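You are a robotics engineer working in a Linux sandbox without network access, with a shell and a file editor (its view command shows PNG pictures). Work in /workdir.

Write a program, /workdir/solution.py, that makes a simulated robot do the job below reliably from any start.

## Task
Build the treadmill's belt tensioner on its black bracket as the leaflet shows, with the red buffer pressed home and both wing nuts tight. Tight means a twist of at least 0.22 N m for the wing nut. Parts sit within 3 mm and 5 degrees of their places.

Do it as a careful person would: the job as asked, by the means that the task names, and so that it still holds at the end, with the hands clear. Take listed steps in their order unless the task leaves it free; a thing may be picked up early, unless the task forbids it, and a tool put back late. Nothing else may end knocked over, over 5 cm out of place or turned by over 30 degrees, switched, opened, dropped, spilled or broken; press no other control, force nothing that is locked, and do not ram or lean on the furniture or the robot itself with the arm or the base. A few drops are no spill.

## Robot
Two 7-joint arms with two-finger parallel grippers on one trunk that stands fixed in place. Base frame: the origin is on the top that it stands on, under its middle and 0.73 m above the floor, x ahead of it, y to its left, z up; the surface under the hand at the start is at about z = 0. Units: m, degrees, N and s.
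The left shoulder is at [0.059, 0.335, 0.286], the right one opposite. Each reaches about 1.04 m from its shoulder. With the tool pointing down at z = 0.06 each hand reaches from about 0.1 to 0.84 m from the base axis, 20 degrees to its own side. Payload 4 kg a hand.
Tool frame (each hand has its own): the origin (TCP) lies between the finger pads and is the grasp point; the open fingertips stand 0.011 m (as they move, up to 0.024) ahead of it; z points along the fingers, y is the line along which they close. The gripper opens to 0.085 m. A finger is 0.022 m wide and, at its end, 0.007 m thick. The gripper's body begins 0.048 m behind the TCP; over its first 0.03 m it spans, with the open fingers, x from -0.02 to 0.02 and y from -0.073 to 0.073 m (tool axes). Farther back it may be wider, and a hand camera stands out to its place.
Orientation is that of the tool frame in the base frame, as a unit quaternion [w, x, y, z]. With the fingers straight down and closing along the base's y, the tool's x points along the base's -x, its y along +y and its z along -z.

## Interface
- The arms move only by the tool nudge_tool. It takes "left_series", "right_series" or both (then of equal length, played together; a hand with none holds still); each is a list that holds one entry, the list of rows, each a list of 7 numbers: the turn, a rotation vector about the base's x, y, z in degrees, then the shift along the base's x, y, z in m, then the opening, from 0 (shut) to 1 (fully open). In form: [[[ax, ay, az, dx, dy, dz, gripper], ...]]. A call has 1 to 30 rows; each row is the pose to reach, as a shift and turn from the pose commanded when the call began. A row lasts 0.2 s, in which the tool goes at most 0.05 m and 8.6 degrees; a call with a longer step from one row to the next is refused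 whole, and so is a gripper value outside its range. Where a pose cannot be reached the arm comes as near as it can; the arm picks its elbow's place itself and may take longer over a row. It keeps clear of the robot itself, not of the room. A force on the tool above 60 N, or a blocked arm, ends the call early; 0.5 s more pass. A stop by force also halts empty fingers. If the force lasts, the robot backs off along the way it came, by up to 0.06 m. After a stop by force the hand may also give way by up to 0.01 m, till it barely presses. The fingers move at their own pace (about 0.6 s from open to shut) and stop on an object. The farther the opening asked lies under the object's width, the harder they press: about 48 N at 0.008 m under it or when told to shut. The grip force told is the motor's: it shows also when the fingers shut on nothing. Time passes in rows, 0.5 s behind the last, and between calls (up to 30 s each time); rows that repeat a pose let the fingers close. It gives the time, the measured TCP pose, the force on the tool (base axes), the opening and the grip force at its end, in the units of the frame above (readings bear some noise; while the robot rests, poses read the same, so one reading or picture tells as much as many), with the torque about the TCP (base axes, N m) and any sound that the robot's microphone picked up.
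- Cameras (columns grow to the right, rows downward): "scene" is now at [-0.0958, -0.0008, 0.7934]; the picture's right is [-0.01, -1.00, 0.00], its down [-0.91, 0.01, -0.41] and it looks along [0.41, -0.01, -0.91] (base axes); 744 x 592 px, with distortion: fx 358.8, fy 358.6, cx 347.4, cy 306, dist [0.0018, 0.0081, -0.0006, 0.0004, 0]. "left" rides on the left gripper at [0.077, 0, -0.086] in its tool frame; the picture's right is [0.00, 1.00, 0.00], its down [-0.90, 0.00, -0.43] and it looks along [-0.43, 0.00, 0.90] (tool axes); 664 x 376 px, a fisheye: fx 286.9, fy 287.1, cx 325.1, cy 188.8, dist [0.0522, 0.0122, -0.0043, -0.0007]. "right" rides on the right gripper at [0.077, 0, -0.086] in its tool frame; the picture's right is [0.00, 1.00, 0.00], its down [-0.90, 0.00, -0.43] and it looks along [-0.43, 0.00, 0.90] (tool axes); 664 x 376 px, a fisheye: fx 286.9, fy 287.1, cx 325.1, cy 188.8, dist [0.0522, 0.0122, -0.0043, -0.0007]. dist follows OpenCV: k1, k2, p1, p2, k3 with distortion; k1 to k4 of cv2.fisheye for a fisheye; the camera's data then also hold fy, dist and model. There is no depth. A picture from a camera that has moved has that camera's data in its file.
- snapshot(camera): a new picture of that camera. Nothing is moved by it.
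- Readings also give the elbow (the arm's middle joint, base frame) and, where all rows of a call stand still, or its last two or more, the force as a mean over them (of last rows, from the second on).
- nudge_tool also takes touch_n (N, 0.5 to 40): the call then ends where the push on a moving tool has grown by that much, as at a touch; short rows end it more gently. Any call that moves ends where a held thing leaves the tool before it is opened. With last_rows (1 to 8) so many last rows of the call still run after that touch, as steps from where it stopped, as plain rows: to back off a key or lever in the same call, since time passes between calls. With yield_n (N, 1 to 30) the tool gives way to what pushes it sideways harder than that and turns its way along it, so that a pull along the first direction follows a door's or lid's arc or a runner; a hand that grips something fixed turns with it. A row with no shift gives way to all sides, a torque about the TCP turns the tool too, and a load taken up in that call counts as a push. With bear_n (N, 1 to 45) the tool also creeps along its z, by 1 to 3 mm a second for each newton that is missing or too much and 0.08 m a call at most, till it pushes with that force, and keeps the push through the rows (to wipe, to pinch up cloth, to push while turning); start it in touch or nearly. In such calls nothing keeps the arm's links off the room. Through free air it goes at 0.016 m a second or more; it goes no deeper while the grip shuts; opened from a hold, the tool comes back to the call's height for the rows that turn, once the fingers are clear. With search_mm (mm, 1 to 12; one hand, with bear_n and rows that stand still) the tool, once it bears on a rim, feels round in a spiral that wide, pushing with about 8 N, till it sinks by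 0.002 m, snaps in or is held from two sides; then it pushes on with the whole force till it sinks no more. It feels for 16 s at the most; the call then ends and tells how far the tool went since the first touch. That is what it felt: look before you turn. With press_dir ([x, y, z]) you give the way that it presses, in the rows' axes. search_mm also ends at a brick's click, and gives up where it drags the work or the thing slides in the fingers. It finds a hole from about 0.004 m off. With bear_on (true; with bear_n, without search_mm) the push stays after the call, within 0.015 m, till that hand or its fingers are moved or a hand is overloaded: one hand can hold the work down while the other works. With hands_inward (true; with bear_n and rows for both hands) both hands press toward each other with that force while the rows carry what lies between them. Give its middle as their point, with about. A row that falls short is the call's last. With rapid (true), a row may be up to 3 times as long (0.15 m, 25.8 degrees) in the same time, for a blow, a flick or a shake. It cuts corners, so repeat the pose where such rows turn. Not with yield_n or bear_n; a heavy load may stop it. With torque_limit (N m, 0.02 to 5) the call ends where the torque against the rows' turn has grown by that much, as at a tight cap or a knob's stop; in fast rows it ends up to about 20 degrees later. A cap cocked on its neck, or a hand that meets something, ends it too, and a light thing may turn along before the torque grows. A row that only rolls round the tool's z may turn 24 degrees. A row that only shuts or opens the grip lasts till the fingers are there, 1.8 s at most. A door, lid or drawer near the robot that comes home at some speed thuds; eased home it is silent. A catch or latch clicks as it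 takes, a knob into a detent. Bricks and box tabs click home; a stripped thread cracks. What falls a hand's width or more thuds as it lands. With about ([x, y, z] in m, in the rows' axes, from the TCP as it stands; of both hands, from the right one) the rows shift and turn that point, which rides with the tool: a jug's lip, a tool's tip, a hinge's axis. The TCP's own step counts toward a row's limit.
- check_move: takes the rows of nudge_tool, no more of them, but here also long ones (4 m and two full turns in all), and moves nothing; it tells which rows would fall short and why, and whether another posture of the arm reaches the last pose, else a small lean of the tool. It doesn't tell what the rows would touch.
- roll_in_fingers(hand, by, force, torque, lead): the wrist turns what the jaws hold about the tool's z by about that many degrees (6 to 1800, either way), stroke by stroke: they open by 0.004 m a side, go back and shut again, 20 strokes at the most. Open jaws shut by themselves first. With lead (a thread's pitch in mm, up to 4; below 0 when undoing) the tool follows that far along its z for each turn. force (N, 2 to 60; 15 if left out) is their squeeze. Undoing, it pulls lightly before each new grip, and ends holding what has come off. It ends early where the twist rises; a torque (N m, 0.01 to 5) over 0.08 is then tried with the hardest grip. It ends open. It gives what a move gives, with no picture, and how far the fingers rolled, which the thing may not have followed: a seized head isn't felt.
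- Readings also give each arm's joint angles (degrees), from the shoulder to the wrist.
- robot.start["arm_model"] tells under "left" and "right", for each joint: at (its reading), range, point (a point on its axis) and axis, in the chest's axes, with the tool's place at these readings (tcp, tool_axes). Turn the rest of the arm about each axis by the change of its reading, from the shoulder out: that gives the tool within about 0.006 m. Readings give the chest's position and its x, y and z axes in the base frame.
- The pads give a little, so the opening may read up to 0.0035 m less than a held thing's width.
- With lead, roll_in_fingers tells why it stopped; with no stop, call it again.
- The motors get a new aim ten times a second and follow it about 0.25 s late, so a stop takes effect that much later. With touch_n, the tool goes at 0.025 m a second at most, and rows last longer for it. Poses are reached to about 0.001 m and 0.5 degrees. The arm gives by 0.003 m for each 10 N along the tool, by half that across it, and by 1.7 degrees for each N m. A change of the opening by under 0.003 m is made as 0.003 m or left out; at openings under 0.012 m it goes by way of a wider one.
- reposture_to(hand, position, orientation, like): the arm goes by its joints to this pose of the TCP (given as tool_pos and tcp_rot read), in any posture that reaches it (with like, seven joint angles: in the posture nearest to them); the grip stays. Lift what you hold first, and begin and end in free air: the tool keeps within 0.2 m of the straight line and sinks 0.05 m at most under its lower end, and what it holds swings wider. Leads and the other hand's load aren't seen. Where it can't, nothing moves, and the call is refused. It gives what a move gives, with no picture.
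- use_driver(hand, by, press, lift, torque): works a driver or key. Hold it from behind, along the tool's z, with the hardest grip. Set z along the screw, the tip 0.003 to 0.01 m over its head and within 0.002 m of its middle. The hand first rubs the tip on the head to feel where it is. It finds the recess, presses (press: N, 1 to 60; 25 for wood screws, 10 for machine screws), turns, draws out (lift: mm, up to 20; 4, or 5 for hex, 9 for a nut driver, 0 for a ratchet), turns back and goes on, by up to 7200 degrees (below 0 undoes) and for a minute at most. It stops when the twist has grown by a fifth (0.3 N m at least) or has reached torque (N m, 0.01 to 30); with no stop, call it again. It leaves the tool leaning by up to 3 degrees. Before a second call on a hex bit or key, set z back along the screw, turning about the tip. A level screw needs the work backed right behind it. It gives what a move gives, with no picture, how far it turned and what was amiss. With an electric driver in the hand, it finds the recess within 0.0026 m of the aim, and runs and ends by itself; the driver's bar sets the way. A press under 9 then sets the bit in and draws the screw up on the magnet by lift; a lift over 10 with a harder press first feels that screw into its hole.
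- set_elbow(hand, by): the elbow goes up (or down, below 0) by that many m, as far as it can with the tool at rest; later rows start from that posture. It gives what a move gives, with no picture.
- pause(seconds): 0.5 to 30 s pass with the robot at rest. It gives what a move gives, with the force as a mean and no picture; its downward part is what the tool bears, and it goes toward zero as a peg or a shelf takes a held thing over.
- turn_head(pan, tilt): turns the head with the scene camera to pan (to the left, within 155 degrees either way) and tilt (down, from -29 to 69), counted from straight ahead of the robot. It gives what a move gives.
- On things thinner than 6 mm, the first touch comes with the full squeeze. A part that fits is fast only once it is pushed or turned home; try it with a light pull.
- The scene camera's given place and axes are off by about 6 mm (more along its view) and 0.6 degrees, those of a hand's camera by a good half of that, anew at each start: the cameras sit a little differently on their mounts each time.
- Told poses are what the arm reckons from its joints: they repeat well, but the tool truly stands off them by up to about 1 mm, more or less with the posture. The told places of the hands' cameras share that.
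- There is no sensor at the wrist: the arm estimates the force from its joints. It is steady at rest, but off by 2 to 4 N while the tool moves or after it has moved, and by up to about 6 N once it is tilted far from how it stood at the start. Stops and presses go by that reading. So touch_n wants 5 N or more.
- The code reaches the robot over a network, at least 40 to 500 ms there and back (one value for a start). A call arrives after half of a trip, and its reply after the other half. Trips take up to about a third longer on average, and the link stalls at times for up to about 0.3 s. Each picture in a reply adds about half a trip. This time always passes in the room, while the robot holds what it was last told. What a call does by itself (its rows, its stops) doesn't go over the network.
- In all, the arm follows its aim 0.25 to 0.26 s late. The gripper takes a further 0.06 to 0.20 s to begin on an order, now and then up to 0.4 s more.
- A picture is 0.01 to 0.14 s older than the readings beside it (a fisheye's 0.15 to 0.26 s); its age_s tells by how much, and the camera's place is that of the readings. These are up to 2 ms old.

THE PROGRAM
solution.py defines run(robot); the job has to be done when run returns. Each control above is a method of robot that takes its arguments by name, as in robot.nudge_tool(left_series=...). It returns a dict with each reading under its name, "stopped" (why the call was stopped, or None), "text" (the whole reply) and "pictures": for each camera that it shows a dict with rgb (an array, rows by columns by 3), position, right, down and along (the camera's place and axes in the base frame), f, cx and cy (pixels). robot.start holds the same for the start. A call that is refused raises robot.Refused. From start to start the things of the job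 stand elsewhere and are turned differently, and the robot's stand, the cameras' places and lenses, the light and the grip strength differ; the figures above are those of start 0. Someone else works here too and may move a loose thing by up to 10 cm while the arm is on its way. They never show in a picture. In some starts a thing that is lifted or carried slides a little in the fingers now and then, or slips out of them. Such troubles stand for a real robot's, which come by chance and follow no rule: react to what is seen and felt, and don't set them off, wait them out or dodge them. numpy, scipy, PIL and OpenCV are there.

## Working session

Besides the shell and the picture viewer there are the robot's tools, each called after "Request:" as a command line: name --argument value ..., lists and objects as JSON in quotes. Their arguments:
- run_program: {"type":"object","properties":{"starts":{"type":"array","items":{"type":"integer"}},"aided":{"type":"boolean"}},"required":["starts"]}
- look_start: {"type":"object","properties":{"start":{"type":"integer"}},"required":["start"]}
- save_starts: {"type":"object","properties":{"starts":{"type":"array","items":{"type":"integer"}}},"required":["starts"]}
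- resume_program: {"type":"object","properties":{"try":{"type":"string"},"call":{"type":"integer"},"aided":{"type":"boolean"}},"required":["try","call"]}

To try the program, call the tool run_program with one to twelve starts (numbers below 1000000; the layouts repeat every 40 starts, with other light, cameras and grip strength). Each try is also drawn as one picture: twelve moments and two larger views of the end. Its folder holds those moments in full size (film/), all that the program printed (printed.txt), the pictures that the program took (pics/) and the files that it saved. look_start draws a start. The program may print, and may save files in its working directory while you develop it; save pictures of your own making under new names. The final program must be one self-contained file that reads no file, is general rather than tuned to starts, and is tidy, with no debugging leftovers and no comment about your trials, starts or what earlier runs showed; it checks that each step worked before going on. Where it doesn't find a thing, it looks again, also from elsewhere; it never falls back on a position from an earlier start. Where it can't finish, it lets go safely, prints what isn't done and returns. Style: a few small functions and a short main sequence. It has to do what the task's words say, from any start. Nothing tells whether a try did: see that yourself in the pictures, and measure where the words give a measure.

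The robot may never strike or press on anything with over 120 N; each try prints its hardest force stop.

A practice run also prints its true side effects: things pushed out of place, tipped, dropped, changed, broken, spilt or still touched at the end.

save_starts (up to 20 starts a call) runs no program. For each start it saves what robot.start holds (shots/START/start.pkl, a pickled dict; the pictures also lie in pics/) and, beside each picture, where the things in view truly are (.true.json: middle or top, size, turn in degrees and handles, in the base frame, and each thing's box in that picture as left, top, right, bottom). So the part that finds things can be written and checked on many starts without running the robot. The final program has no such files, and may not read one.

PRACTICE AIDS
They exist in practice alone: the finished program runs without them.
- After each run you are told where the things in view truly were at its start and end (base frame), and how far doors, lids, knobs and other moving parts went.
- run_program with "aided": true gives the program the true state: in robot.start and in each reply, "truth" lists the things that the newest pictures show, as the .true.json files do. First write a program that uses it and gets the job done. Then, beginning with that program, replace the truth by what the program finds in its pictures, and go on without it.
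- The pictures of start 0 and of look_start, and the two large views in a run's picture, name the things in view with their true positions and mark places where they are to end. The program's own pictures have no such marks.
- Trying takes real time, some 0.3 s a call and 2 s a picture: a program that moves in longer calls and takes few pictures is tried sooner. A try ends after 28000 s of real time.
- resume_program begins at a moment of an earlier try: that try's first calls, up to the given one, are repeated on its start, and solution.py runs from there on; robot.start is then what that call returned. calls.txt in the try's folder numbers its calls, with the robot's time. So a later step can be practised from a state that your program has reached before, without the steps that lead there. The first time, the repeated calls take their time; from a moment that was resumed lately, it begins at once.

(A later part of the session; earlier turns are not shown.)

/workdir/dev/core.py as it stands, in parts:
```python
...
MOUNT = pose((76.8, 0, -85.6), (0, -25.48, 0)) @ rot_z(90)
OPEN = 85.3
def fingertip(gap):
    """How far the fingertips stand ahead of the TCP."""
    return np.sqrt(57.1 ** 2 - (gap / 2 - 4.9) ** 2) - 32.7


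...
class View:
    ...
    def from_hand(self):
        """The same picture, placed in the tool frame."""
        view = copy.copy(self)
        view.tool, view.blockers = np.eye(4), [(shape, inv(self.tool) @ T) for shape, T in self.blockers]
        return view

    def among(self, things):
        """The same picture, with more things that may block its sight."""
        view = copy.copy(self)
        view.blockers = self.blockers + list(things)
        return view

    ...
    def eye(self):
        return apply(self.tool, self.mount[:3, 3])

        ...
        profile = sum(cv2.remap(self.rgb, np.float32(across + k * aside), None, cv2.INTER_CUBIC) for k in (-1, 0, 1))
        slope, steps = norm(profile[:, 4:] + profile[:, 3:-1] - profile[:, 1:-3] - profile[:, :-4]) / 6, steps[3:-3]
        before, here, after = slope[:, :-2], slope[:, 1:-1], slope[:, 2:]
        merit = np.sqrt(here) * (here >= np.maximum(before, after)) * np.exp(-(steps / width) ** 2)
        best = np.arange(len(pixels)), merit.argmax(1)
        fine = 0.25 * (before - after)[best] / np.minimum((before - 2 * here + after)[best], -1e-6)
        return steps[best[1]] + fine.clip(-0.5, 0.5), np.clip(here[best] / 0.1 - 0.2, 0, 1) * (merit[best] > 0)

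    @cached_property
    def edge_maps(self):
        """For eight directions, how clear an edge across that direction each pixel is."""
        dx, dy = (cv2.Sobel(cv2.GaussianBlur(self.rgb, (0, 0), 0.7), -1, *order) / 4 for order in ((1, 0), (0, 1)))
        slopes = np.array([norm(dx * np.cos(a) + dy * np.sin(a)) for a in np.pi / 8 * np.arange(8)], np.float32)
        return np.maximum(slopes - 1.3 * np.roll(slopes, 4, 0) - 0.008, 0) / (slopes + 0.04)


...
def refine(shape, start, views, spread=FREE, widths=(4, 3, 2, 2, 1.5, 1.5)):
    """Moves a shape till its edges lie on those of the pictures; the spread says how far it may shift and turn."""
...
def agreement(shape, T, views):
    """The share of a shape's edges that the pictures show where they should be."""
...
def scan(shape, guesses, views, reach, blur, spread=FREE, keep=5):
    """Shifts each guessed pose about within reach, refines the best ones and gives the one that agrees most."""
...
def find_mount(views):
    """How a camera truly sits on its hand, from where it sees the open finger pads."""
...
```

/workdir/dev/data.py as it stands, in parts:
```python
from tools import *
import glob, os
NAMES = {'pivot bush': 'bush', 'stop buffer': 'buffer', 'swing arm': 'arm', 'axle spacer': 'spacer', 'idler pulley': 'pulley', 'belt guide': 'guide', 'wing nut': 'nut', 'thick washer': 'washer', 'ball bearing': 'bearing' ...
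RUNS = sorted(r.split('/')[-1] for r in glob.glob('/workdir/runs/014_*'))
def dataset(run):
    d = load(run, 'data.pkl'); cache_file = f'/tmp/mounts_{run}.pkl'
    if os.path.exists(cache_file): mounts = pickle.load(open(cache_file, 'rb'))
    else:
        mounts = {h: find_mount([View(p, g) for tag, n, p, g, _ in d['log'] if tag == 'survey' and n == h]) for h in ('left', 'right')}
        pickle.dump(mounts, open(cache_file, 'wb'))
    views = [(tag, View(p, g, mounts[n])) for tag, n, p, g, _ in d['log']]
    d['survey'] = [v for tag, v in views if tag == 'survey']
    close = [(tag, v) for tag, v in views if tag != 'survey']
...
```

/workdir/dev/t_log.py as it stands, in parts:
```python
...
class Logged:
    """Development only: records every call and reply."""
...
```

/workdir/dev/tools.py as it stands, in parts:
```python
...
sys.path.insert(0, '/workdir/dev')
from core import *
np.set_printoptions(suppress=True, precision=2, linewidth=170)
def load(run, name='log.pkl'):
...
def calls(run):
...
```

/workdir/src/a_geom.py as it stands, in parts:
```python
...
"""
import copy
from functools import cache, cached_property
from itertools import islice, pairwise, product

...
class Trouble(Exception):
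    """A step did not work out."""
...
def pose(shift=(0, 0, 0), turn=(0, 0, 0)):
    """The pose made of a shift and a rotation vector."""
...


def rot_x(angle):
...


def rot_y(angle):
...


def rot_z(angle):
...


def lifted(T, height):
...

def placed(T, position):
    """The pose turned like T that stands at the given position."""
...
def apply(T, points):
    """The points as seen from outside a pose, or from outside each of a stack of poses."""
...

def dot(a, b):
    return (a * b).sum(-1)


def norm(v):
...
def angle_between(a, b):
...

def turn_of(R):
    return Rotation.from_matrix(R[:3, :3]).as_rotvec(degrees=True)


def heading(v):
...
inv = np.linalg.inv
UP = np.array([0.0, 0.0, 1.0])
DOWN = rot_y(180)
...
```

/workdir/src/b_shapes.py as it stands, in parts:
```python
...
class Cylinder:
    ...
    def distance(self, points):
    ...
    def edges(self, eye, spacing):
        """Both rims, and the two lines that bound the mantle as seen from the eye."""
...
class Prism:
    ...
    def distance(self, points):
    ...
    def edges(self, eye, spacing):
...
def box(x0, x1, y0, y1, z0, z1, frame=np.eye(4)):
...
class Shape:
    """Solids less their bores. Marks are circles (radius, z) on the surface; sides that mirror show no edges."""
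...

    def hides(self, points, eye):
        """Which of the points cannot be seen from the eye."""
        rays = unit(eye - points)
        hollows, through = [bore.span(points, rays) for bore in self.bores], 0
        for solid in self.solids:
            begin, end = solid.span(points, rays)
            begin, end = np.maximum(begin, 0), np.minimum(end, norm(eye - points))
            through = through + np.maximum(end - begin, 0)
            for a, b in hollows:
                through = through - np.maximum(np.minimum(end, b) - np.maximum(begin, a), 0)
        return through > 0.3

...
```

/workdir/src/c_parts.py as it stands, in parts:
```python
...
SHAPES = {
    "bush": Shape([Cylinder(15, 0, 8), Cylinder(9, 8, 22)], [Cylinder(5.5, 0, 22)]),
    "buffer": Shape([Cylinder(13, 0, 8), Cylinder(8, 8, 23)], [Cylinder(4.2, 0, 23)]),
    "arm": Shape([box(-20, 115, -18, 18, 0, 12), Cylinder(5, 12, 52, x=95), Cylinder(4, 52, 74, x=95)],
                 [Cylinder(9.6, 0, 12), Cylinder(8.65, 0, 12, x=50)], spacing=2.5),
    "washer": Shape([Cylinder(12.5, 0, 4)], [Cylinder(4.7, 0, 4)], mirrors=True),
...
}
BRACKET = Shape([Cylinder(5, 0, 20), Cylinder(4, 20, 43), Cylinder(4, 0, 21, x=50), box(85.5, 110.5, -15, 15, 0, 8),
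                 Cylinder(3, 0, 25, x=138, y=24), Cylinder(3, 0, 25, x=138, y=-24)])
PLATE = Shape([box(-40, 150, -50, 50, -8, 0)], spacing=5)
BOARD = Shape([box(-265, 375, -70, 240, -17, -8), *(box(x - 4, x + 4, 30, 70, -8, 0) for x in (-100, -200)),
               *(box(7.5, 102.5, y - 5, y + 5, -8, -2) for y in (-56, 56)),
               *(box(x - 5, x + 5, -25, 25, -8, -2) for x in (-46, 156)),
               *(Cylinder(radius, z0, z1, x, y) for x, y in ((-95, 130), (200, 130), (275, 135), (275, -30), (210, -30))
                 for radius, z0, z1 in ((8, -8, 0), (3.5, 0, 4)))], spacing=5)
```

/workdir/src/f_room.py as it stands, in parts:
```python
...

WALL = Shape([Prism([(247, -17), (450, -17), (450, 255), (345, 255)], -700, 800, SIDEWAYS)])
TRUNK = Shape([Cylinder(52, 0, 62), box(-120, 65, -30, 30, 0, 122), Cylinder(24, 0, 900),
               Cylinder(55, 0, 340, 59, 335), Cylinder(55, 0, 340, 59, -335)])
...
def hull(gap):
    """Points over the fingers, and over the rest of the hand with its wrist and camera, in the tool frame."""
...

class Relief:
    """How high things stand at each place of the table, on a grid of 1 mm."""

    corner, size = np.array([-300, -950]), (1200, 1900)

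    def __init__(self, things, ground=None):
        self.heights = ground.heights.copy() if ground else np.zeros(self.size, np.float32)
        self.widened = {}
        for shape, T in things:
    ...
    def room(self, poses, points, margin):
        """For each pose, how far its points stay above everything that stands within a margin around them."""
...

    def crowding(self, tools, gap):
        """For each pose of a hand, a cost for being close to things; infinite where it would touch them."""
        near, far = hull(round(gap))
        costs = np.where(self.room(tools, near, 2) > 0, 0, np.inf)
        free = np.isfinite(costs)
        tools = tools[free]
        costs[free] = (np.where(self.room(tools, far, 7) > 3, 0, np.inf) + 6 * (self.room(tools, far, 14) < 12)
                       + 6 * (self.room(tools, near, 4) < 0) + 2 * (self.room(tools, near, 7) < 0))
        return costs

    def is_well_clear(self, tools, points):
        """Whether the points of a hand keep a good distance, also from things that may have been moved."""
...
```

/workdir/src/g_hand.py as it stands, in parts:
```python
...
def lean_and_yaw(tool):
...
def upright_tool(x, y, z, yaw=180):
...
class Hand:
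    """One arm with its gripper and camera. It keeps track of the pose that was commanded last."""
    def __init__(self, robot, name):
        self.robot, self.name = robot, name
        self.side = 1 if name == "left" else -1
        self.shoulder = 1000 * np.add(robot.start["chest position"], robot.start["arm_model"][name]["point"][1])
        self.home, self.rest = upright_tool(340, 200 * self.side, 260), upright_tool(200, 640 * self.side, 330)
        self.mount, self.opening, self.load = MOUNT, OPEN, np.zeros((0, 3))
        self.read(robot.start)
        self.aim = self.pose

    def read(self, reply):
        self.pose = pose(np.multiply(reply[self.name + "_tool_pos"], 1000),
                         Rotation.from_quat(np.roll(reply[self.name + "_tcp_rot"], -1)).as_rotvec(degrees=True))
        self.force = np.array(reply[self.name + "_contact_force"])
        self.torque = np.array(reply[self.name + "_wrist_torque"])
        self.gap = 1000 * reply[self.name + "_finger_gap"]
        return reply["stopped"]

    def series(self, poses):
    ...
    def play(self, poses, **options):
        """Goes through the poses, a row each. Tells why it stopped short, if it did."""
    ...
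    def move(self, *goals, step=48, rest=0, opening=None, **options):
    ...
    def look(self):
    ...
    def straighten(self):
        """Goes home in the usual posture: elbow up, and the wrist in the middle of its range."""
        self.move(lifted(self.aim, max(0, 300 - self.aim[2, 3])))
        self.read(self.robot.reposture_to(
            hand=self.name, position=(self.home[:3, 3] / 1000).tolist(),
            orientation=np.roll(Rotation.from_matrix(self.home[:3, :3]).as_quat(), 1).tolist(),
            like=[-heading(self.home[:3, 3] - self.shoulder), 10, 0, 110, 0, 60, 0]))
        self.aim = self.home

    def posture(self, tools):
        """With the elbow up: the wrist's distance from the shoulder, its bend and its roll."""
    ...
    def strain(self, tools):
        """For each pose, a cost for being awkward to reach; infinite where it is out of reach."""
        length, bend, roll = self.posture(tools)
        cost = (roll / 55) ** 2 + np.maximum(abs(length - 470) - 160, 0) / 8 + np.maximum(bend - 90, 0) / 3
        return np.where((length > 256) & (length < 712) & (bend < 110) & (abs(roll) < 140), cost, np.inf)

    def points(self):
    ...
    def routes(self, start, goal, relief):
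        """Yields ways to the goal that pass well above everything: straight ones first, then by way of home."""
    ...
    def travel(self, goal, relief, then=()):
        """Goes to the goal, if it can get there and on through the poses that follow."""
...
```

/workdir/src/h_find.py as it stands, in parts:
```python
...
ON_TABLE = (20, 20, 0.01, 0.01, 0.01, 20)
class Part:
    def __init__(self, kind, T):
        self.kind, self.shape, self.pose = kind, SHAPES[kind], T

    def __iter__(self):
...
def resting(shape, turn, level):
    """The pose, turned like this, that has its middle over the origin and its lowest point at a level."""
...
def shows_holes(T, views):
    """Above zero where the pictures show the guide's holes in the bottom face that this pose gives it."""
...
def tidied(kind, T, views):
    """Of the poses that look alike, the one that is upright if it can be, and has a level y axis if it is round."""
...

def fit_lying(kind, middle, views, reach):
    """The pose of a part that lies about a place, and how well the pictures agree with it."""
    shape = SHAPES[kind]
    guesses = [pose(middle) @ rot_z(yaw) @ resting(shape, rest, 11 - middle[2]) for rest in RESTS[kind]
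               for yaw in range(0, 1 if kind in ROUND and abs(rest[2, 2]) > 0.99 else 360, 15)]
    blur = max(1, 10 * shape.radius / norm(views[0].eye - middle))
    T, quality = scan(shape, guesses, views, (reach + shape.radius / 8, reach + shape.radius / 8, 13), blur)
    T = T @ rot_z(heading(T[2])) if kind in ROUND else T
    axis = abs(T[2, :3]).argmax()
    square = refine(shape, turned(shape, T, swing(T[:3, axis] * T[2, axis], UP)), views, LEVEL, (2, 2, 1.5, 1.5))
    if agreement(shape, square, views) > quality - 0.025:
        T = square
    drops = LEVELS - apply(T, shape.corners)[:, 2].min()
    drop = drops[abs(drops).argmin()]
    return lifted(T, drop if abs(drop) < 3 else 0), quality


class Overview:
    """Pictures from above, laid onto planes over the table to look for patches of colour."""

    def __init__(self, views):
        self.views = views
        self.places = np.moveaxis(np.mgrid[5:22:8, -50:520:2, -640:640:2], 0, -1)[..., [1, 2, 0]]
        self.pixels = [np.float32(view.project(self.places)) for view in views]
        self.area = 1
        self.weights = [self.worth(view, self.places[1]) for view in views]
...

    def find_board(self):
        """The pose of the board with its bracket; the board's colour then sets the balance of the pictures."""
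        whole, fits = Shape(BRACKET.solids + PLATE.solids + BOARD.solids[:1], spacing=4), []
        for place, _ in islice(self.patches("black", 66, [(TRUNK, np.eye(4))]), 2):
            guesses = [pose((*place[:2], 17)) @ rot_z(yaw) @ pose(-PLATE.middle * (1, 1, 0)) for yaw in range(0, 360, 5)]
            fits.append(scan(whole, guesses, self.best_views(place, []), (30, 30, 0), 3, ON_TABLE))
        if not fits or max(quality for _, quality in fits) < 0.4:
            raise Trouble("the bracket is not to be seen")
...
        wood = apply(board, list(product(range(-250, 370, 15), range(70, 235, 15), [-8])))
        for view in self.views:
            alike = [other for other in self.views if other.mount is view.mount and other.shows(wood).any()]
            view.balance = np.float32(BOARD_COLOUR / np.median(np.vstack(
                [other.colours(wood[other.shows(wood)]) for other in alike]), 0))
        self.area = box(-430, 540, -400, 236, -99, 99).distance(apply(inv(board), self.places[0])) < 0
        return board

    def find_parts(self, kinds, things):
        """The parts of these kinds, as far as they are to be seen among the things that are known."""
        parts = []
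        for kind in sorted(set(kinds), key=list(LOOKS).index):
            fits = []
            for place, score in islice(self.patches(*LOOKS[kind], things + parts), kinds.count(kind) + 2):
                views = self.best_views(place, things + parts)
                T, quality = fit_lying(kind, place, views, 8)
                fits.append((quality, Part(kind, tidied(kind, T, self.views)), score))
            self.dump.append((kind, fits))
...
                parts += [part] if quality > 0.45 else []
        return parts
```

View /tmp/s.png

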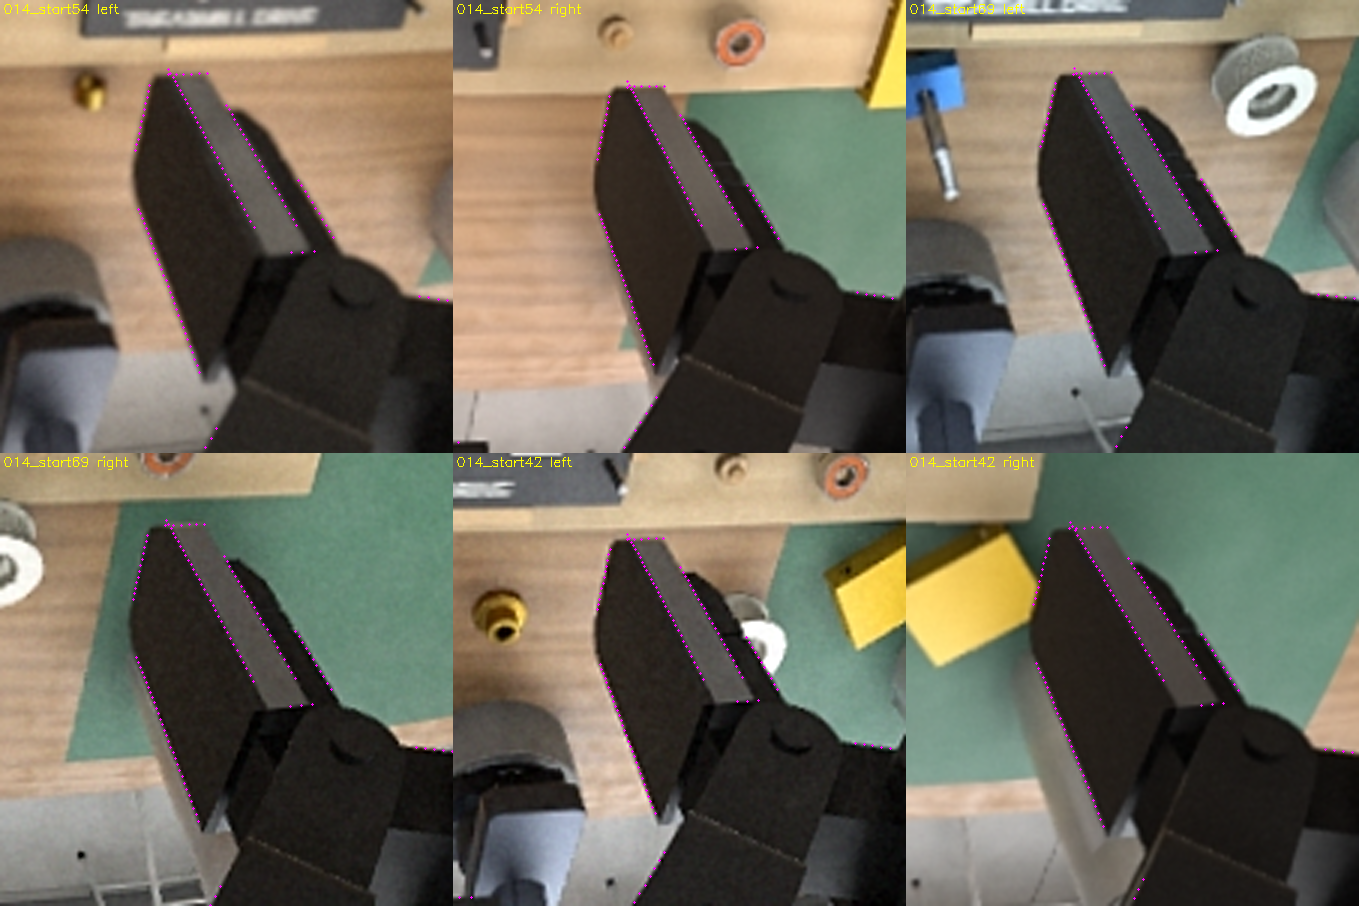

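```bash
cd /workdir
python3 - <<'E'
p='/workdir/src/a_geom.py'; s=open(p).read()
s=s.replace("import copy\nfrom functools import cache, cached_property","import copy\nfrom collections import namedtuple\nfrom functools import cache, cached_property, reduce")
s=s.replace('''def dot(a, b):''','''def chain(*stacks):
    """All products of one pose out of each stack."""
    return reduce(lambda a, b: (a[:, None] @ b).reshape(-1, 4, 4), (np.reshape(stack, (-1, 4, 4)) for stack in stacks))


def dot(a, b):''')
s=s.replace('''def turn_of(R):''','''def lean_of(tools):
    return angle_between(tools[..., :3, 2], -UP)


def turn_of(R):''')
open(p,'w').write(s)

p='/workdir/src/b_shapes.py'; s=open(p).read()
s=s.replace('''    def hides(self, points, eye):''','''    @cached_property
    def points(self):
        """Points spread through the whole shape."""
        lattice = np.array(list(product(*np.linspace(self.corners.min(0), self.corners.max(0), 12).T)))
        return np.vstack([self.corners[::2], lattice[self.distance(lattice) < 0.1]])

    def hides(self, points, eye):''')
open(p,'w').write(s)

p='/workdir/src/h_find.py'; s=open(p).read()
s=s.replace('''def fit_lying(kind, middle, views, reach):
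    """The pose of a part that lies about a place, and how well the pictures agree with it."""''','''def fit_lying(kind, middle, views, reach=8, level=11):
    """The pose of a part that lies about a place and a level, and how well the pictures agree with it."""''').replace("11 - middle[2]","level - middle[2]")
s=s.replace("fit_lying(kind, place, views, 8)","fit_lying(kind, place, views)")
s=s.replace('''    def find_board(self):
        """The pose of the board with its bracket; the board's colour then sets the balance of the pictures."""
''','''    def find_board(self):
        """The pose of the board, which has the bracket at its origin."""
''')
s=s.replace('''        board = refine(BOARD, max(fits, key=lambda fit: fit[1])[0], self.views, ON_TABLE)
        wood =''','''        return refine(BOARD, max(fits, key=lambda fit: fit[1])[0], self.views, ON_TABLE)

    def keep_to(self, board):
        """Limits the search to the board's surroundings, and balances the pictures by its colour."""
        wood =''').replace("        return board\n","")
s=s.replace('''                fits.append((quality, Part(kind, tidied(kind, T, self.views)), score))
            self.dump.append((kind, fits))
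            for quality, part, _ in sorted(fits, key=lambda fit: -fit[0] * fit[2] ** 0.4)[:kinds.count(kind)]:
                parts += [part] if quality > 0.45 else []
''','''                if quality > 0.5:
                    fits.append((quality * score ** 0.4, Part(kind, tidied(kind, T, self.views))))
            parts += [part for _, part in sorted(fits, key=lambda fit: -fit[0])[:kinds.count(kind)]]
''')
s=s.replace('''        self.kind, self.shape, self.pose = kind, SHAPES[kind], T
''','''        self.kind, self.shape, self.pose = kind, SHAPES[kind], T
''')
s=s.replace('''class Overview:''','''def fit_held(part, views):
    """Where a part sits in the hand: about where it was taken, unless the pictures clearly show that it has slid."""
    views = [view.from_hand() for view in views]
    firm = refine(part.shape, part.grip, views, (1.5, 0.3, 0.4, 0.7, 1, 0.7))
    guesses = [pose((0, 0, 18), (0, angle, 0)) @ pose((0, 0, -18)) @ part.grip for angle in range(-40, 41, 4)]
    slid, quality = scan(part.shape, guesses, views, (10, 1, 10), 1, (4, 0.5, 4, 2, 5, 2))
    firmness = agreement(part.shape, firm, views)
    trace("held", part.kind, inv(part.grip) @ firm, firmness, inv(part.grip) @ slid, quality)
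    return (slid, quality) if quality > firmness + 0.06 else (firm, firmness)


class Overview:''')
open(p,'w').write(s)

p='/workdir/src/c_parts.py'; s=open(p).read()
s=s.replace('''}
BRACKET = Shape([Cylinder(5, 0, 20), Cylinder(4, 20, 43), Cylinder(4, 0, 21, x=50), box(85.5, 110.5, -15, 15, 0, 8),
                 Cylinder(3, 0, 25, x=138, y=24), Cylinder(3, 0, 25, x=138, y=-24)])
''','''    "bracket": Shape([Cylinder(5, 0, 20), Cylinder(4, 20, 43), Cylinder(4, 0, 21, x=50), box(85.5, 110.5, -15, 15, 0, 8),
                      Cylinder(3, 0, 25, x=138, y=24), Cylinder(3, 0, 25, x=138, y=-24)]),
}
''')
open(p,'w').write(s)
p='/workdir/src/h_find.py'; s=open(p).read()
s=s.replace("BRACKET.solids",'SHAPES["bracket"].solids')
open(p,'w').write(s)

p='/workdir/src/g_hand.py'; s=open(p).read()
s=s.replace("upright_tool(340, 200 * self.side, 260), upright_tool(200, 640 * self.side, 330)","upright_tool(340, 130 * self.side, 180), upright_tool(300, 700 * self.side, 350)")
s=s.replace('''        return reply["stopped"]
''','''        self.joints = reply[self.name + "_joint angles"]
        return reply["stopped"] or ("out of reach" if "out of reach" in reply["text"] else None)
''')
s=s.replace('''        """Goes home in the usual posture: elbow up, and the wrist in the middle of its range."""
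        self.move(lifted(self.aim, max(0, 300 - self.aim[2, 3])))
        self.read(self.robot.reposture_to(
            hand=self.name, position=(self.home[:3, 3] / 1000).tolist(),
            orientation=np.roll(Rotation.from_matrix(self.home[:3, :3]).as_quat(), 1).tolist(),
            like=[-heading(self.home[:3, 3] - self.shoulder), 10, 0, 110, 0, 60, 0]))
        self.aim = self.home
''','''        """Goes to its place of rest in the usual posture: elbow up, and the wrist in the middle of its range."""
        self.move(lifted(self.aim, max(0, 350 - self.aim[2, 3])))
        stopped = self.read(self.robot.reposture_to(
            hand=self.name, position=(self.rest[:3, 3] / 1000).tolist(),
            orientation=np.roll(Rotation.from_matrix(self.rest[:3, :3]).as_quat(), 1).tolist(),
            like=[-heading(self.rest[:3, 3] - self.shoulder), 20, 0, 80, 0, 80, 0]))
        self.aim = self.pose if stopped else self.rest

    def is_twisted(self):
        return self.joints[1] < 0 or abs(self.joints[2]) > 65
''')
s=s.replace('''        return np.where((length > 256) & (length < 712) & (bend < 110) & (abs(roll) < 140), cost, np.inf)
''','''        reached = (length > 256) & (length < 712) & (bend < 110) & (abs(roll) < 140)
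        return np.where(reached, cost + (lean_of(tools) / 12) ** 2, np.inf)
''')
open(p,'w').write(s)
E
cat > src/i_plan.py <<'E'
# --------------------------------------------------------------------------------------------- planning

Step = namedtuple("Step", "kind base x z entry straddle")
STEPS = [  # where each part sits on its base, how far above that it engages, and the opening that presses it
    Step("bush", "bracket", 0, 0, 20, 13), Step("buffer", "bracket", 50, 0, 21, 0), Step("arm", "bracket", 0, 8, 14, 22),
    Step("washer", "bracket", 0, 22, 21, 13), Step("nut", "bracket", 0, 26, 17, None),
    Step("spacer", "arm", 95, 12, 40, 13), Step("bearing", "arm", 95, 24, 28, 14), Step("pulley", "arm", 95, 24, 9, 34),
    Step("bearing", "arm", 95, 43, 9, 14), Step("washer", "arm", 95, 52, 22, 13), Step("nut", "arm", 95, 56, 18, None),
    Step("guide", "bracket", 138, 0, 25, 20),
]
THREAD, PITCH = 7, 1.25

Faces = namedtuple("Faces", "width low high tips headings places twists", defaults=(range(0, 360, 15), (0,), (0,)))
FACES = {  # where a part can be held: how wide it is between which heights, and how far down the fingertips go
    "bush": [Faces(18, 8, 22, 9), Faces(30, 0, 8, 1)], "buffer": [Faces(16, 8, 23, 9), Faces(26, 0, 8, 1)],
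    "washer": [Faces(25, 0, 4, 0.5)], "spacer": [Faces(18, 0, 12, 1.5)], "bearing": [Faces(30, 0, 9, 4)],
    "pulley": [Faces(55, 0, 28, 0.5)],
    "arm": [Faces(36, 0, 12, 1.5, (0, 180), (-5, 5, 15, 25, 40, 55, 70, 105))],
    "nut": [Faces(16, 0, 10, 2, (0, 180)), Faces(39, 11, 18, 6.5, (90, 270), twists=(-18, 0, 18))],
    "guide": [Faces(72, 32, 62, 37, (0, 180)), Faces(72, 0, 30, 5, (0, 180)), Faces(18, 32, 62, 37, (90, 270))],
}
PLAY = 14
Hold = namedtuple("Hold", "cost grip width")
Goals = namedtuple("Goals", "poses costs lean on_seat")


def covered(faces, poses):
    """How long a stretch of the faces lies between the pads, for poses of the faces in the tool frame."""
    lines = list(product((-1, 1), (-1.4, 0, 1.4), np.linspace(faces.low, faces.high, 9)))
    points = apply(poses, [(x, side * faces.width / 2, z) for side, x, z in lines])
    behind = fingertip(faces.width) - points[..., 2]
    inside = (abs(points[..., 0]) < 10.7) & (behind > 0.2) & (behind < 36)
    return inside.reshape(-1, 2, 27).mean(2).min(1) * (faces.high - faces.low)


def holds_on(faces, part, hand, relief):
    """The ways of taking a part by some faces; the fingers go as far down as their surroundings allow."""
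    middle = (faces.low + faces.high) / 2
    frames = chain(part.pose, [pose((x, 0, 0)) for x in faces.places], [rot_z(a) for a in faces.headings])
    ways = chain([pose((0, 0, middle), (0, 0, a)) for a in faces.twists], [rot_y(a) for a in range(0, 360, 10)],
                 [pose((x, 0, middle - faces.tips - fingertip(faces.width))) for x in (0, -3.5, 3.5, -7, 7)])
    tools, frames = chain(frames, ways), np.repeat(frames, len(ways), 0)
    keep = (lean_of(tools) < 62) & np.isfinite(hand.strain(tools))
    tools, frames = tools[keep], frames[keep]
    tools[:, 2, 3] += np.maximum(0.4 - relief.room(tools, closing_fingers(faces.width), 2), 0)
    rests = inv(tools) @ frames
    stretch = covered(faces, rests)
    costs = (40 / np.clip(stretch, 0.1, 14) + 0.4 * abs(apply(rests, (0, 0, middle))[:, 0, 0])
             + 0.1 * norm(apply(tools, (0, 0, 18))[:, 0] - part.middle) + hand.strain(tools) + hand.strain(lifted(tools, 90)))
    keep = (stretch > 1) & np.isfinite(costs)
    costs = costs[keep] + relief.crowding(tools[keep], faces.width)
    return [Hold(cost, inv(tool) @ part.pose, faces.width) for cost, tool in zip(costs, tools[keep]) if cost < np.inf]


def seat_goals(step, seat, lean):
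    """The poses in which a part may be let go on its seat."""
    yaws = {"arm": [0], "guide": [0, 180]}.get(step.kind, range(0, 360, 15))
    drops = [drop + THREAD * (step.kind == "nut") for drop in (0, 3, 6, 12)]
    drops = [drop for drop in drops if drop < step.entry - 3.5]
    poses = chain([lifted(seat, drop) for drop in drops], [rot_z(yaw) for yaw in yaws])
    return Goals(poses, 2.0 * np.repeat(drops, len(yaws)), lean, True)


def board_goals(part, turns, board, fitters, relief):
    """The poses, turned in one of these ways, in which a part may be laid on the board for a hand that can fit it."""
    spots = apply(board, list(product(range(-230, 350, 20), range(-50, 210, 20), [-8])))
    strains = np.min([hand.strain(chain([pose(spot) for spot in spots], upright_tool(0, 0, 25))) for hand in fitters], 0)
    poses = chain([pose(spot) for spot in spots], [resting(part.shape, turn, 0) for turn in turns])
    costs = np.repeat(strains + norm(spots - apply(board, (55, 130, 0))) / 15, len(turns))
    on_board = (BOARD.solids[0].distance(apply(inv(board) @ poses, part.shape.corners[::5]) * (1, 1, 0) - 12 * UP) < 0).all(1)
    keep = on_board & np.isfinite(costs)
    poses, costs = poses[keep], costs[keep]
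    costs += np.where(relief.room(poses, part.shape.points, 14) > -0.5, 0, np.inf)
    costs += 15 * (relief.room(poses, part.shape.points, 30) < -0.5)
    best = [k for k in np.argsort(costs)[:360] if costs[k] < np.inf]
    return Goals(poses[best], costs[best], 62, False)


def best_goals(hand, hold, goals, relief):
    """The best few of the goals for a part that is held in this way, with their costs."""
    tools = goals.poses @ inv(hold.grip)
    costs = goals.costs + hand.strain(tools) + hand.strain(lifted(tools, 80))
    if goals.on_seat:
        costs += 1.5 * np.maximum(norm((apply(tools, (0, 0, 18))[:, 0] - goals.poses[:, :3, 3])[:, :2]) - 16, 0)
    best = np.array([k for k in np.argsort(costs)[:60] if costs[k] < np.inf and lean_of(tools[k]) < goals.lean], int)
    costs = costs[best] + relief.crowding(tools[best], hold.width)
    return [(costs[k], goals.poses[best[k]]) for k in np.argsort(costs)[:4] if costs[k] < np.inf]


def ranked_plans(hands, holds, goals, relief):
    """The cheapest ways of taking a part to one of the goals, as (cost, hand, hold, goal)."""
    plans = []
    for hand, extra in hands.items() if len(goals.poses) else ():
        leans = [lean_of(goals.poses[0] @ inv(hold.grip)) for hold in holds[hand]]
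        order = np.argsort([hold.cost + 2 * (lean / 12) ** 2 for hold, lean in zip(holds[hand], leans)])
        found = ((holds[hand][k], cost, goal) for k in [k for k in order if leans[k] < goals.lean][:250]
                 for cost, goal in best_goals(hand, holds[hand][k], goals, relief)[:1])
        plans += [(extra + hold.cost + cost, hand, hold, goal) for hold, cost, goal in islice(found, 40)]
    return sorted(plans, key=lambda plan: plan[0])


def sights(hand, part, relief):
    """Pairs of poses from which a hand can have a close look at a part, best first."""
    leans = [rot_x(0)] + [rot_z(a) @ rot_x(lean) @ rot_z(-a) for lean in (18, 36) for a in range(0, 360, 45)]
    tools = chain(pose(part.middle), leans, [rot_z(yaw) @ DOWN for yaw in range(0, 360, 30)],
                  [pose((-50, 0, -distance)) for distance in (100, 130, 170)])
    pairs = tools[:, None] @ [pose((0, side * (50 + 0.4 * part.shape.radius), 0)) for side in (-1, 1)]
    costs = hand.strain(pairs).mean(1) + norm(tools[:, :3, 3] - part.middle) / 8
    return [pairs[k] for k in np.argsort(costs) if costs[k] < np.inf and relief.is_well_clear(pairs[k], hand.points()).all()]
E
python3 - <<'E'
p='/workdir/src/f_room.py'; s=open(p).read()
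s=s.replace('''class Relief:''','''def closing_fingers(width):
    """Points over the way that the fingers go as they close on a thing, short of the thing itself."""
    return np.vstack([hull(gap)[0] + (fingertip(width) - fingertip(gap)) * UP for gap in (width + 7, min(width + PLAY, OPEN))])


class Relief:''')
s=s.replace('''    def crowding(self, tools, gap):
        """For each pose of a hand, a cost for being close to things; infinite where it would touch them."""
        near, far = hull(round(gap))
''','''    def crowding(self, tools, width):
        """For each pose of a hand that grips or lets go, a cost for being close to things; infinite if it touches."""
        near, far = closing_fingers(width), hull(width)[1]
''')
s=s.replace("WALL = Shape","PLAY = 14\nWALL = Shape")
open(p,'w').write(s)
p='/workdir/src/i_plan.py'; s=open(p).read()
s=s.replace("PLAY = 14\n","")
open(p,'w').write(s)
E
cat > src/j_job.py <<'E'
# ------------------------------------------------------------------------------------------ the assembly

SURVEY = [(370, 450, 0), (370, 120, 0), (210, 120, 15), (240, 520, 15)]
PECKS = [(0, 0)] + [apply(rot_z(a), (radius, 0, 0))[:2] for radius, step in ((0.9, 60), (1.8, 30)) for a in range(0, 360, step)]


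class Missing(Trouble):
    """A part is not where it was thought to be."""


class Job:
    """What is known of the table, and the things that the hands do on it."""

    def __init__(self, robot):
        self.hands = [Hand(robot, "right"), Hand(robot, "left")]
        self.ground, self.board = Relief([(TRUNK, np.eye(4))]), None
        self.loose, self.fitted, self.views, self.surveys = [], [], [], 0

    def things(self, but=None):
        return [part for part in self.fitted + self.loose if part is not but]

    def relief(self, but=None):
        return Relief(self.things(but), self.ground)

    def base(self, step):
        return next(part for part in self.fitted if part.kind == step.base)

    def seat(self, step):
        return self.base(step).pose @ pose((step.x, 0, step.z))

    def park(self, hand):
        if not np.allclose(hand.aim, hand.rest) and (hand.is_twisted() or not hand.travel(hand.rest, self.relief())):
            hand.straighten()

    def use(self, hand):
        """Makes room for a hand, and sees to it that its arm is in the usual posture."""
        for other in self.hands:
            if other is not hand:
                self.park(other)
        if hand.is_twisted():
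            hand.straighten()

    def survey(self):
        """Looks over the table with both hands, from other places each time, for the parts that are still needed."""
        shift, self.views = np.array([(0, 0), (-30, -50), (-15, 60)][self.surveys % 3]), []
        for hand in self.hands:
            self.use(hand)
            hand.opening = OPEN
            poses = [upright_tool(x, hand.side * y, 275) @ rot_y(-lean) for x, y, lean in SURVEY + np.r_[shift, 0]]
            views = [hand.look() for T in poses if hand.travel(T, self.relief())]
            hand.mount = find_mount(views) if hand.mount is MOUNT else hand.mount
            for view in views:
                view.mount = hand.mount
            self.views += views
        self.surveys += 1
        overview = Overview(self.views)
        if self.board is None:
            self.board = overview.find_board()
            self.ground = Relief([(shape, self.board) for shape in (BOARD, PLATE, WALL)], self.ground)
            self.fitted = [Part("bracket", self.board)]
        overview.keep_to(self.board)
        self.loose = overview.find_parts([step.kind for step in STEPS[len(self.fitted) - 1:]],
                                         [(TRUNK, np.eye(4)), *self.fitted])
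        trace("survey", self.board, *(f"{p.kind} {np.round(p.middle)}" for p in self.loose))

    def goal_sets(self, part, step, seat_too=True):
        """Yields where a part may go next, the best kind of place first."""
        seat, relief = self.seat(step), self.relief(but=part)
        above = chain(pose(seat[:3, 3]), [upright_tool(0, 0, 25, yaw) for yaw in (120, 180, 240)])
        fitters = [hand for hand in self.hands if hand.strain(above).min() < np.inf] or self.hands
        yaws = [rot_z(yaw) for yaw in range(0, 360, 30)]
        if seat_too:
            yield seat_goals(step, seat, 16)
        yield board_goals(part, yaws, self.board, fitters, relief)
        if seat_too and part.kind not in ("buffer", "arm", "guide"):
            yield seat_goals(step, seat, 56)
        lying = part.pose if abs(part.pose[2, 2]) < 0.5 else rot_x(90) if part.kind == "arm" else rot_y(90)
        turns = [rot_z(way - heading(lying[:3, 2])) @ lying for way in (60, 90, 120, -60, -90, -120)]
        yield board_goals(part, turns, self.board, fitters, relief)

    def plans(self, part, step, favourite):
        """Yields ways of bringing a part nearer to its seat, best first."""
        relief = self.relief()
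        holds = {hand: [hold for faces in FACES[part.kind] for hold in holds_on(faces, part, hand, relief)]
                 for hand in self.hands}
        hands = {hand: 0 if hand is favourite else 8 for hand in self.hands}
        for goals in self.goal_sets(part, step):
            yield from ranked_plans(hands, holds, goals, self.relief(but=part))[:18:3]

    def inspect(self, hand, part):
        """Has a close look at a loose part, to know just how it lies. Tells whether the hand got there."""
        self.use(hand)
        hand.opening, relief = OPEN, self.relief()
        for first, second in sights(hand, part, relief)[:12:2]:
            if hand.travel(first, relief, [second]):
                views = [hand.look()]
                hand.move(second, rest=2)
                views = [view.among(self.things(but=part)) for view in (*views, hand.look())]
                level = max(11, apply(part.pose, part.shape.corners)[:, 2].min() - 6)
                T, quality = fit_lying(part.kind, part.middle, views, level=level)
                trace("inspect", hand.name, part.kind, part.pose, T, quality)
                if quality < 0.58:
                    raise Missing(f"the {part.kind} is no longer where it was")
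                part.pose = tidied(part.kind, T, views + self.views)
                return True
        return False

    def fetch(self, step):
        """Finds the part for a step and takes it up. Gives the hand, the part and how it is held."""
        parts = [part for part in self.loose if part.kind == step.kind]
        if not parts:
            raise Missing(f"no {step.kind} is to be seen")
        part = min(parts, key=lambda part: norm(part.middle - self.seat(step)[:3, 3]))
        active = max(self.hands, key=lambda hand: norm((hand.aim - hand.rest)[:3, 3]))
        likely = [hand for _, hand, _, _ in islice(self.plans(part, step, active), 1)]
        looker = next((hand for hand in likely + self.hands if self.inspect(hand, part)), None)
        for cost, hand, hold, goal in self.plans(part, step, looker):
            self.use(hand)
            hand.opening = min(hold.width + PLAY, OPEN)
            tool = part.pose @ inv(hold.grip)
            onward = next(hand.routes(tool, goal @ inv(hold.grip), self.relief(but=part)), None)
            clear = apply(part.pose, part.shape.corners)[:, 2].max() - apply(tool, hull(hold.width)[0])[:, 2].min()
            if onward and hand.travel(lifted(tool, clear + 8), self.relief(), [tool, *onward]):
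                trace("plan", hand.name, cost, hold.width, "lean", lean_of(tool), "then", lean_of(goal @ inv(hold.grip)), goal)
                self.grip(hand, part, hold)
                return hand, part, hold
        raise Trouble(f"the {step.kind} cannot be taken as it lies")

    def grip(self, hand, part, hold):
        tool = part.pose @ inv(hold.grip)
        hand.move(lifted(tool, -0.5), step=4, touch_n=9)
        trace("down", (hand.pose - tool)[:3, 3], hand.force)
        if hand.pose[2, 3] < tool[2, 3] + 2:
            hand.move(opening=0, rest=2)
            trace("grip", hand.gap, hand.force)
            part.grip = hold.grip
            if abs(hand.gap + 1 - hold.width) < 4 and not hand.move(lifted(hand.aim, 25), step=10):
                hand.load = apply(part.grip, part.shape.points)
                return
        self.let_go(hand, hold.width)
        raise Trouble(f"the fingers did not get hold of the {part.kind}")

    def let_go(self, hand, width, rise=30):
        hand.move(opening=width + PLAY, rest=1)
        hand.load = np.zeros((0, 3))
        hand.move(lifted(hand.aim, rise), step=15)

    def hover(self, hand, part, hold, goal, step):
        """Brings a held part over a goal, and looks how it is held and where its seat is. Gives the goal as seen."""
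        relief, views = self.relief(but=part), []
        tool = goal @ inv(part.grip)
        over = lifted(tool, 26 - relief.room([goal], part.shape.points, 2)[0])
        for shift in ((-50, 0, 0), (0, 50, 0), (0, -50, 0), (0, 0, 0)) if step else ():
            if hand.travel(lifted(pose(tool[:3, :3] @ shift * (1, 1, 0)) @ over, 25), relief, [over, tool]):
                views.append(hand.look())
                break
        if not hand.travel(over, relief, [tool]):
            return None
        views.append(hand.look())
        if hand.gap < hold.width - 6:
            raise Missing(f"the {part.kind} has slipped out of the fingers")
        part.grip, _ = fit_held(part, views)
        hand.load = apply(part.grip, part.shape.points)
        if step:
            base = self.base(step)
            views = [view.among([*self.things(but=base), (part.shape, view.tool @ part.grip)]) for view in views]
            before = base.pose
            base.pose = refine(base.shape, before, views, (3, 3, 0.3, 0.01, 0.01, 1.5), (7, 5, 4, 3, 2, 2, 1.5, 1.5))
            trace("base", inv(before) @ base.pose, agreement(base.shape, base.pose, views))
            goal = base.pose @ inv(before) @ goal
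        return goal

    def insert(self, hand, part, goal, step):
        """Lowers a held part onto its pin, and feels round where it does not go on at once. Tells whether it is on."""
        tool = goal @ inv(part.grip)
        engaged = tool[2, 3] + self.seat(step)[2, 3] + step.entry - 2.5 - goal[2, 3]
        hand.move(lifted(tool, hand.aim[2, 3] - tool[2, 3] - 21), step=10, rest=1)
        for shift in PECKS:
            target = pose((*shift, -1)) @ tool
            if any(shift):
                hand.move(lifted(target, hand.aim[2, 3] + 2.5 - target[2, 3]), rest=1)
            hand.move(target, step=2, touch_n=7)
            trace("peck", np.array(shift), (hand.pose - tool)[:3, 3], hand.force, hand.gap)
            if hand.pose[2, 3] < engaged:
                break
        else:
            hand.move(lifted(hand.aim, 10), step=10)
            return False
        if hand.pose[2, 3] > tool[2, 3] + 1.5 and step.kind != "nut":
            hand.move(lifted(target, -8), step=2, touch_n=28)
            trace("push", (hand.pose - tool)[:3, 3], hand.force, hand.gap)
        return True

    def deliver(self, hand, part, hold, step):
        """Puts a held part on its seat, or else on the board, to be taken anew. Tells whether it is on its seat."""
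        for attempt in range(6):
            relief, hold = self.relief(but=part), hold._replace(grip=part.grip)
            options = ((goals, goal) for goals in self.goal_sets(part, step, seat_too=attempt < 3)
                       for _, goal in best_goals(hand, hold, goals, relief))
            for goals, goal in options:
                goal = self.hover(hand, part, hold, goal, step if goals.on_seat else None)
                if goal is not None:
                    break
            else:
                break
            tool = goal @ inv(part.grip)
            if lean_of(tool) > goals.lean + 5 or relief.crowding(lifted(tool, 2)[None], hold.width)[0] == np.inf:
                continue
            if not goals.on_seat:
                hand.move(lifted(tool, 5), step=10, rest=1)
                hand.move(lifted(tool, -3), step=1.5, touch_n=6)
                trace("laid", (hand.pose - tool)[:3, 3], hand.force)
            elif not self.insert(hand, part, goal, step):
                continue
            part.pose = hand.pose @ part.grip
            self.let_go(hand, hold.width, 12 + part.shape.middle[2] * 2 * (part.kind != "arm"))
            return goals.on_seat
        raise Trouble(f"there is nowhere to put the {part.kind}")

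    def press(self, hand, part, step):
        """Presses a part home with the fingertips, and checks by their height that it is there."""
        seat, relief = self.seat(step), self.relief(but=part)
        top = 12 if part.kind == "arm" else 2 * part.shape.middle[2]
        above = max(part.pose[2, 3] - seat[2, 3], 0) + 7
        tools = chain(pose(seat[:3, 3]), [upright_tool(0, 0, top + fingertip(step.straddle), yaw) for yaw in
                                          lean_and_yaw(hand.aim)[1] + np.arange(0, 360, 15)])
        costs = hand.strain(tools) + angle_between(tools[:, :3, 0], hand.aim[:3, 0]) / 2
        tool = tools[np.argmin(costs + 100 * (relief.room(tools, hull(step.straddle)[1], 7) < 3))]
        if lean_of(hand.aim) > 16 or angle_between(tool[:3, 0], hand.aim[:3, 0]) > 20:
            if not hand.travel(lifted(tool, above + 5), relief, [tool]):
                raise Trouble(f"the {part.kind} cannot be reached to be pressed")
        hand.move(lifted(tool, above + 5), step=10, rest=1)
        hand.move(opening=step.straddle, rest=1)
        hand.move(lifted(tool, -15), step=2, touch_n=40)
        high = hand.pose[2, 3] - tool[2, 3]
        trace("press", high, hand.force, hand.gap)
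        hand.move(lifted(tool, max(high, 0) + 10), step=5)
        hand.move(opening=step.straddle + PLAY, rest=1)
        part.pose = lifted(seat, max(high, 0))
        if high < -2.5:
            raise Missing(f"the {part.kind} is not on its pin")
        if high > 1.5:
            raise Trouble(f"the {part.kind} does not go home")
        part.pose = seat

    def tighten(self, hand, nut, step):
        """Screws a wing nut down by its hub, half a turn at a stroke, till it is tight."""
        seat = self.seat(step)
        tools = chain(pose(seat[:3, 3]), [upright_tool(0, 0, 2 + fingertip(16), heading(nut.pose[:3, 0]) + a) for a in (0, 180)])
        rolls = hand.posture(tools)[2]
        k = np.argmin(abs(rolls + 50))
        tool, turn, height = tools[k], 90 - rolls[k], THREAD
        hand.opening = 48
        if not hand.travel(lifted(tool, height + 22), self.relief(but=nut)):
            raise Trouble("the wing nut cannot be reached")
        hand.move(lifted(tool, height), step=4, touch_n=9)
        for stroke in range(24):
            hand.move(opening=0, rest=2)
            if abs(hand.gap - 16) > 3:
                self.let_go(hand, 48 - PLAY)
                raise Missing("the wing nut is not on its thread")
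            angles = np.linspace(0, turn, 2 + int(turn / 23))[1:]
            heights = np.maximum(height - 0.7 - angles / 360 * PITCH, -0.5)
            stopped = hand.play([lifted(tool @ rot_z(a), h) for a, h in zip(angles, heights)], torque_limit=0.5)
            if stopped:
                hand.move(rest=2)
            trace("stroke", stroke, hand.gap, hand.force, hand.torque, hand.pose[2, 3] - tool[2, 3])
            if stopped and abs(hand.torque[2]) > 0.45:
                self.let_go(hand, 48 - PLAY)
                nut.pose = placed(rot_z(lean_and_yaw(hand.aim)[1]), seat[:3, 3])
                return
            tool = placed(rot_z(lean_and_yaw(hand.aim)[1]) @ DOWN, tool[:3, 3])
            height = max(height - turn / 360 * PITCH * (not stopped), 0)
            hand.move(opening=48, rest=2)
            hand.play([lifted(tool @ rot_z(-22.5 * k), height) for k in range(1, 9)] )
            tool = tool @ rot_z(-180)
            turn = 90 - hand.posture(tool)[2]
        self.let_go(hand, 48 - PLAY)
        raise Trouble("the wing nut does not get tight")

    def install(self, step):
        """Does one step of the leaflet, with further tries where something goes wrong."""
        lost = False
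        for _ in range(9):
            try:
                if lost or self.board is None:
                    self.survey()
                lost = False
                hand, part, hold = self.fetch(step)
                if self.deliver(hand, part, hold, step):
                    (self.tighten if step.kind == "nut" else self.press)(hand, part, step)
                    self.loose.remove(part)
                    self.fitted.append(part)
                    trace("FITTED", step.kind)
                    return True
            except Trouble as trouble:
                print(f"{step.kind}: {trouble}")
                lost = isinstance(trouble, Missing) or any(len(hand.load) for hand in self.hands)
                for hand in self.hands:
                    hand.load = np.zeros((0, 3))
        return False


def run(robot):
    job = Job(robot)
    for hand in job.hands:
        hand.straighten()
    for number, step in enumerate(STEPS):
        if not job.install(step):
            print("Not done:", ", ".join(step.kind for step in STEPS[number:]))
            break
    for hand in job.hands:
        job.park(hand)
E
cat > dev/t_dev.py <<'E'
ROBOT = None
def short(x):
    if isinstance(x, np.ndarray) and x.shape == (4, 4):
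        return '<' + short(x[:3, 3]) + ' ' + short(turn_of(x)) + '>'
    if isinstance(x, np.ndarray): return ','.join(f'{v:.1f}' for v in x)
    return f'{x:.2f}' if isinstance(x, (float, np.floating)) else str(x)
TRACE = open('trace.txt', 'w')
def trace(*args):
    print(f'{ROBOT.n} {ROBOT.clock:.0f}s', *map(short, args), file=TRACE, flush=True)
import builtins
def print(*args, **kw):
    if kw: return builtins.print(*args, **kw)
    trace('!', *args)
    if not str(args[0]).startswith('  '): builtins.print(ROBOT.n, *args)
plain_run = run
def run(robot):
    global ROBOT
    ROBOT = Logged(robot); t0 = time.time()
    try: plain_run(ROBOT)
    finally: trace('end real', time.time() - t0, 'cpu', time.process_time())
E
sed -i 's/^from core import \*/from core import *\nimport core\ncore.trace = lambda *a: None/' dev/tools.py
dev/build.sh t_log t_dev
cat > dev/e4.py <<'E'
from data import *
ref=pickle.load(open('ref.pkl','rb'))
for run in RUNS[int(sys.argv[1])::int(sys.argv[2])]:
    d=dataset(run); t0=time.time()
    class R: start=calls(run)[0][2]
    job=Job(R); job.board=d['board']; job.ground=Relief([(s,job.board) for s in (BOARD,PLATE,WALL)],job.ground); job.fitted=[Part('bracket',job.board)]
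    for k,c,vs in d['close']:
        if k!='bracket':
            T,q=fit_lying(k,c,vs); job.loose.append(Part(k,tidied(k,T,vs+d['survey'])))
    s=run[9:]+f' {time.time()-t0:.0f}s'; t0=time.time(); fav=job.hands[1]
    for step in STEPS:
        part=min((p for p in job.loose if p.kind==step.kind),key=lambda p:norm(p.middle-job.seat(step)[:3,3]))
        s+=' | '+step.kind[:3]
        for _ in range(4):
            for cost,hand,hold,goal in job.plans(part,step,fav):
                tool=part.pose@inv(hold.grip); hand.opening=hand.gap=min(hold.width+PLAY,OPEN)
                if next(hand.routes(tool,goal@inv(hold.grip),job.relief(but=part)),None) and next(hand.routes(hand.rest,tool,job.relief()),None): break
            else: s+=' NONE'; break
            fav=hand; seat=norm((goal-job.seat(step))[:2,3])<1
            s+=f" {hand.name[0].upper()}{cost:.0f}"+(f":{lean_of(tool):.0f}>{lean_of(goal@inv(hold.grip)):.0f}" if max(lean_of(tool),lean_of(goal@inv(hold.grip)))>1 else '')+('' if seat else 'b')+(f'^{(goal-job.seat(step))[2,3]:.0f}' if seat and step.kind!='nut' and (goal-job.seat(step))[2,3]>1 else '')
            part.pose=tidied(part.kind,goal,[]) if part.kind!='guide' else goal
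            if seat: break
        part.pose=job.seat(step); job.loose.remove(part); job.fitted.append(part)
    print(s,f'{time.time()-t0:.0f}s',flush=True)
E
export OMP_NUM_THREADS=1; dev/py e4.py 0 2 > /tmp/a.txt 2>&1 & dev/py e4.py 1 2 > /tmp/b.txt 2>&1; wait; cat /tmp/a.txt /tmp/b.txt
```

```text
1329 solution.py
Traceback (most recent call last):
  File "/workdir/dev/e4.py", line 15, in <module>
    for cost,hand,hold,goal in job.plans(part,step,fav):
                               ~~~~~~~~~^^^^^^^^^^^^^^^
  File "/workdir/dev/core.py", line 1051, in plans
    holds = {hand: [hold for faces in FACES[part.kind] for hold in holds_on(faces, part, hand, relief)]
                                                                   ~~~~~~~~^^^^^^^^^^^^^^^^^^^^^^^^^^^
  File "/workdir/dev/core.py", line 904, in holds_on
    costs = (40 / np.clip(stretch, 0.1, 14) + 0.4 * abs(apply(rests, (0, 0, middle))[:, 0, 0])
                                                        ~~~~~~~~~~~~~~~~~~~~~~~~~~~~^^^^^^^^^
IndexError: index 0 is out of bounds for axis 1 with size 0
Traceback (most recent call last):
  File "/workdir/dev/e4.py", line 15, in <module>
    for cost,hand,hold,goal in job.plans(part,step,fav):
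                               ~~~~~~~~~^^^^^^^^^^^^^^^
  File "/workdir/dev/core.py", line 1051, in plans
    holds = {hand: [hold for faces in FACES[part.kind] for hold in holds_on(faces, part, hand, relief)]
                                                                   ~~~~~~~~^^^^^^^^^^^^^^^^^^^^^^^^^^^
  File "/workdir/dev/core.py", line 904, in holds_on
    costs = (40 / np.clip(stretch, 0.1, 14) + 0.4 * abs(apply(rests, (0, 0, middle))[:, 0, 0])
                                                        ~~~~~~~~~~~~~~~~~~~~~~~~~~~~^^^^^^^^^
IndexError: index 0 is out of bounds for axis 1 with size 0
```

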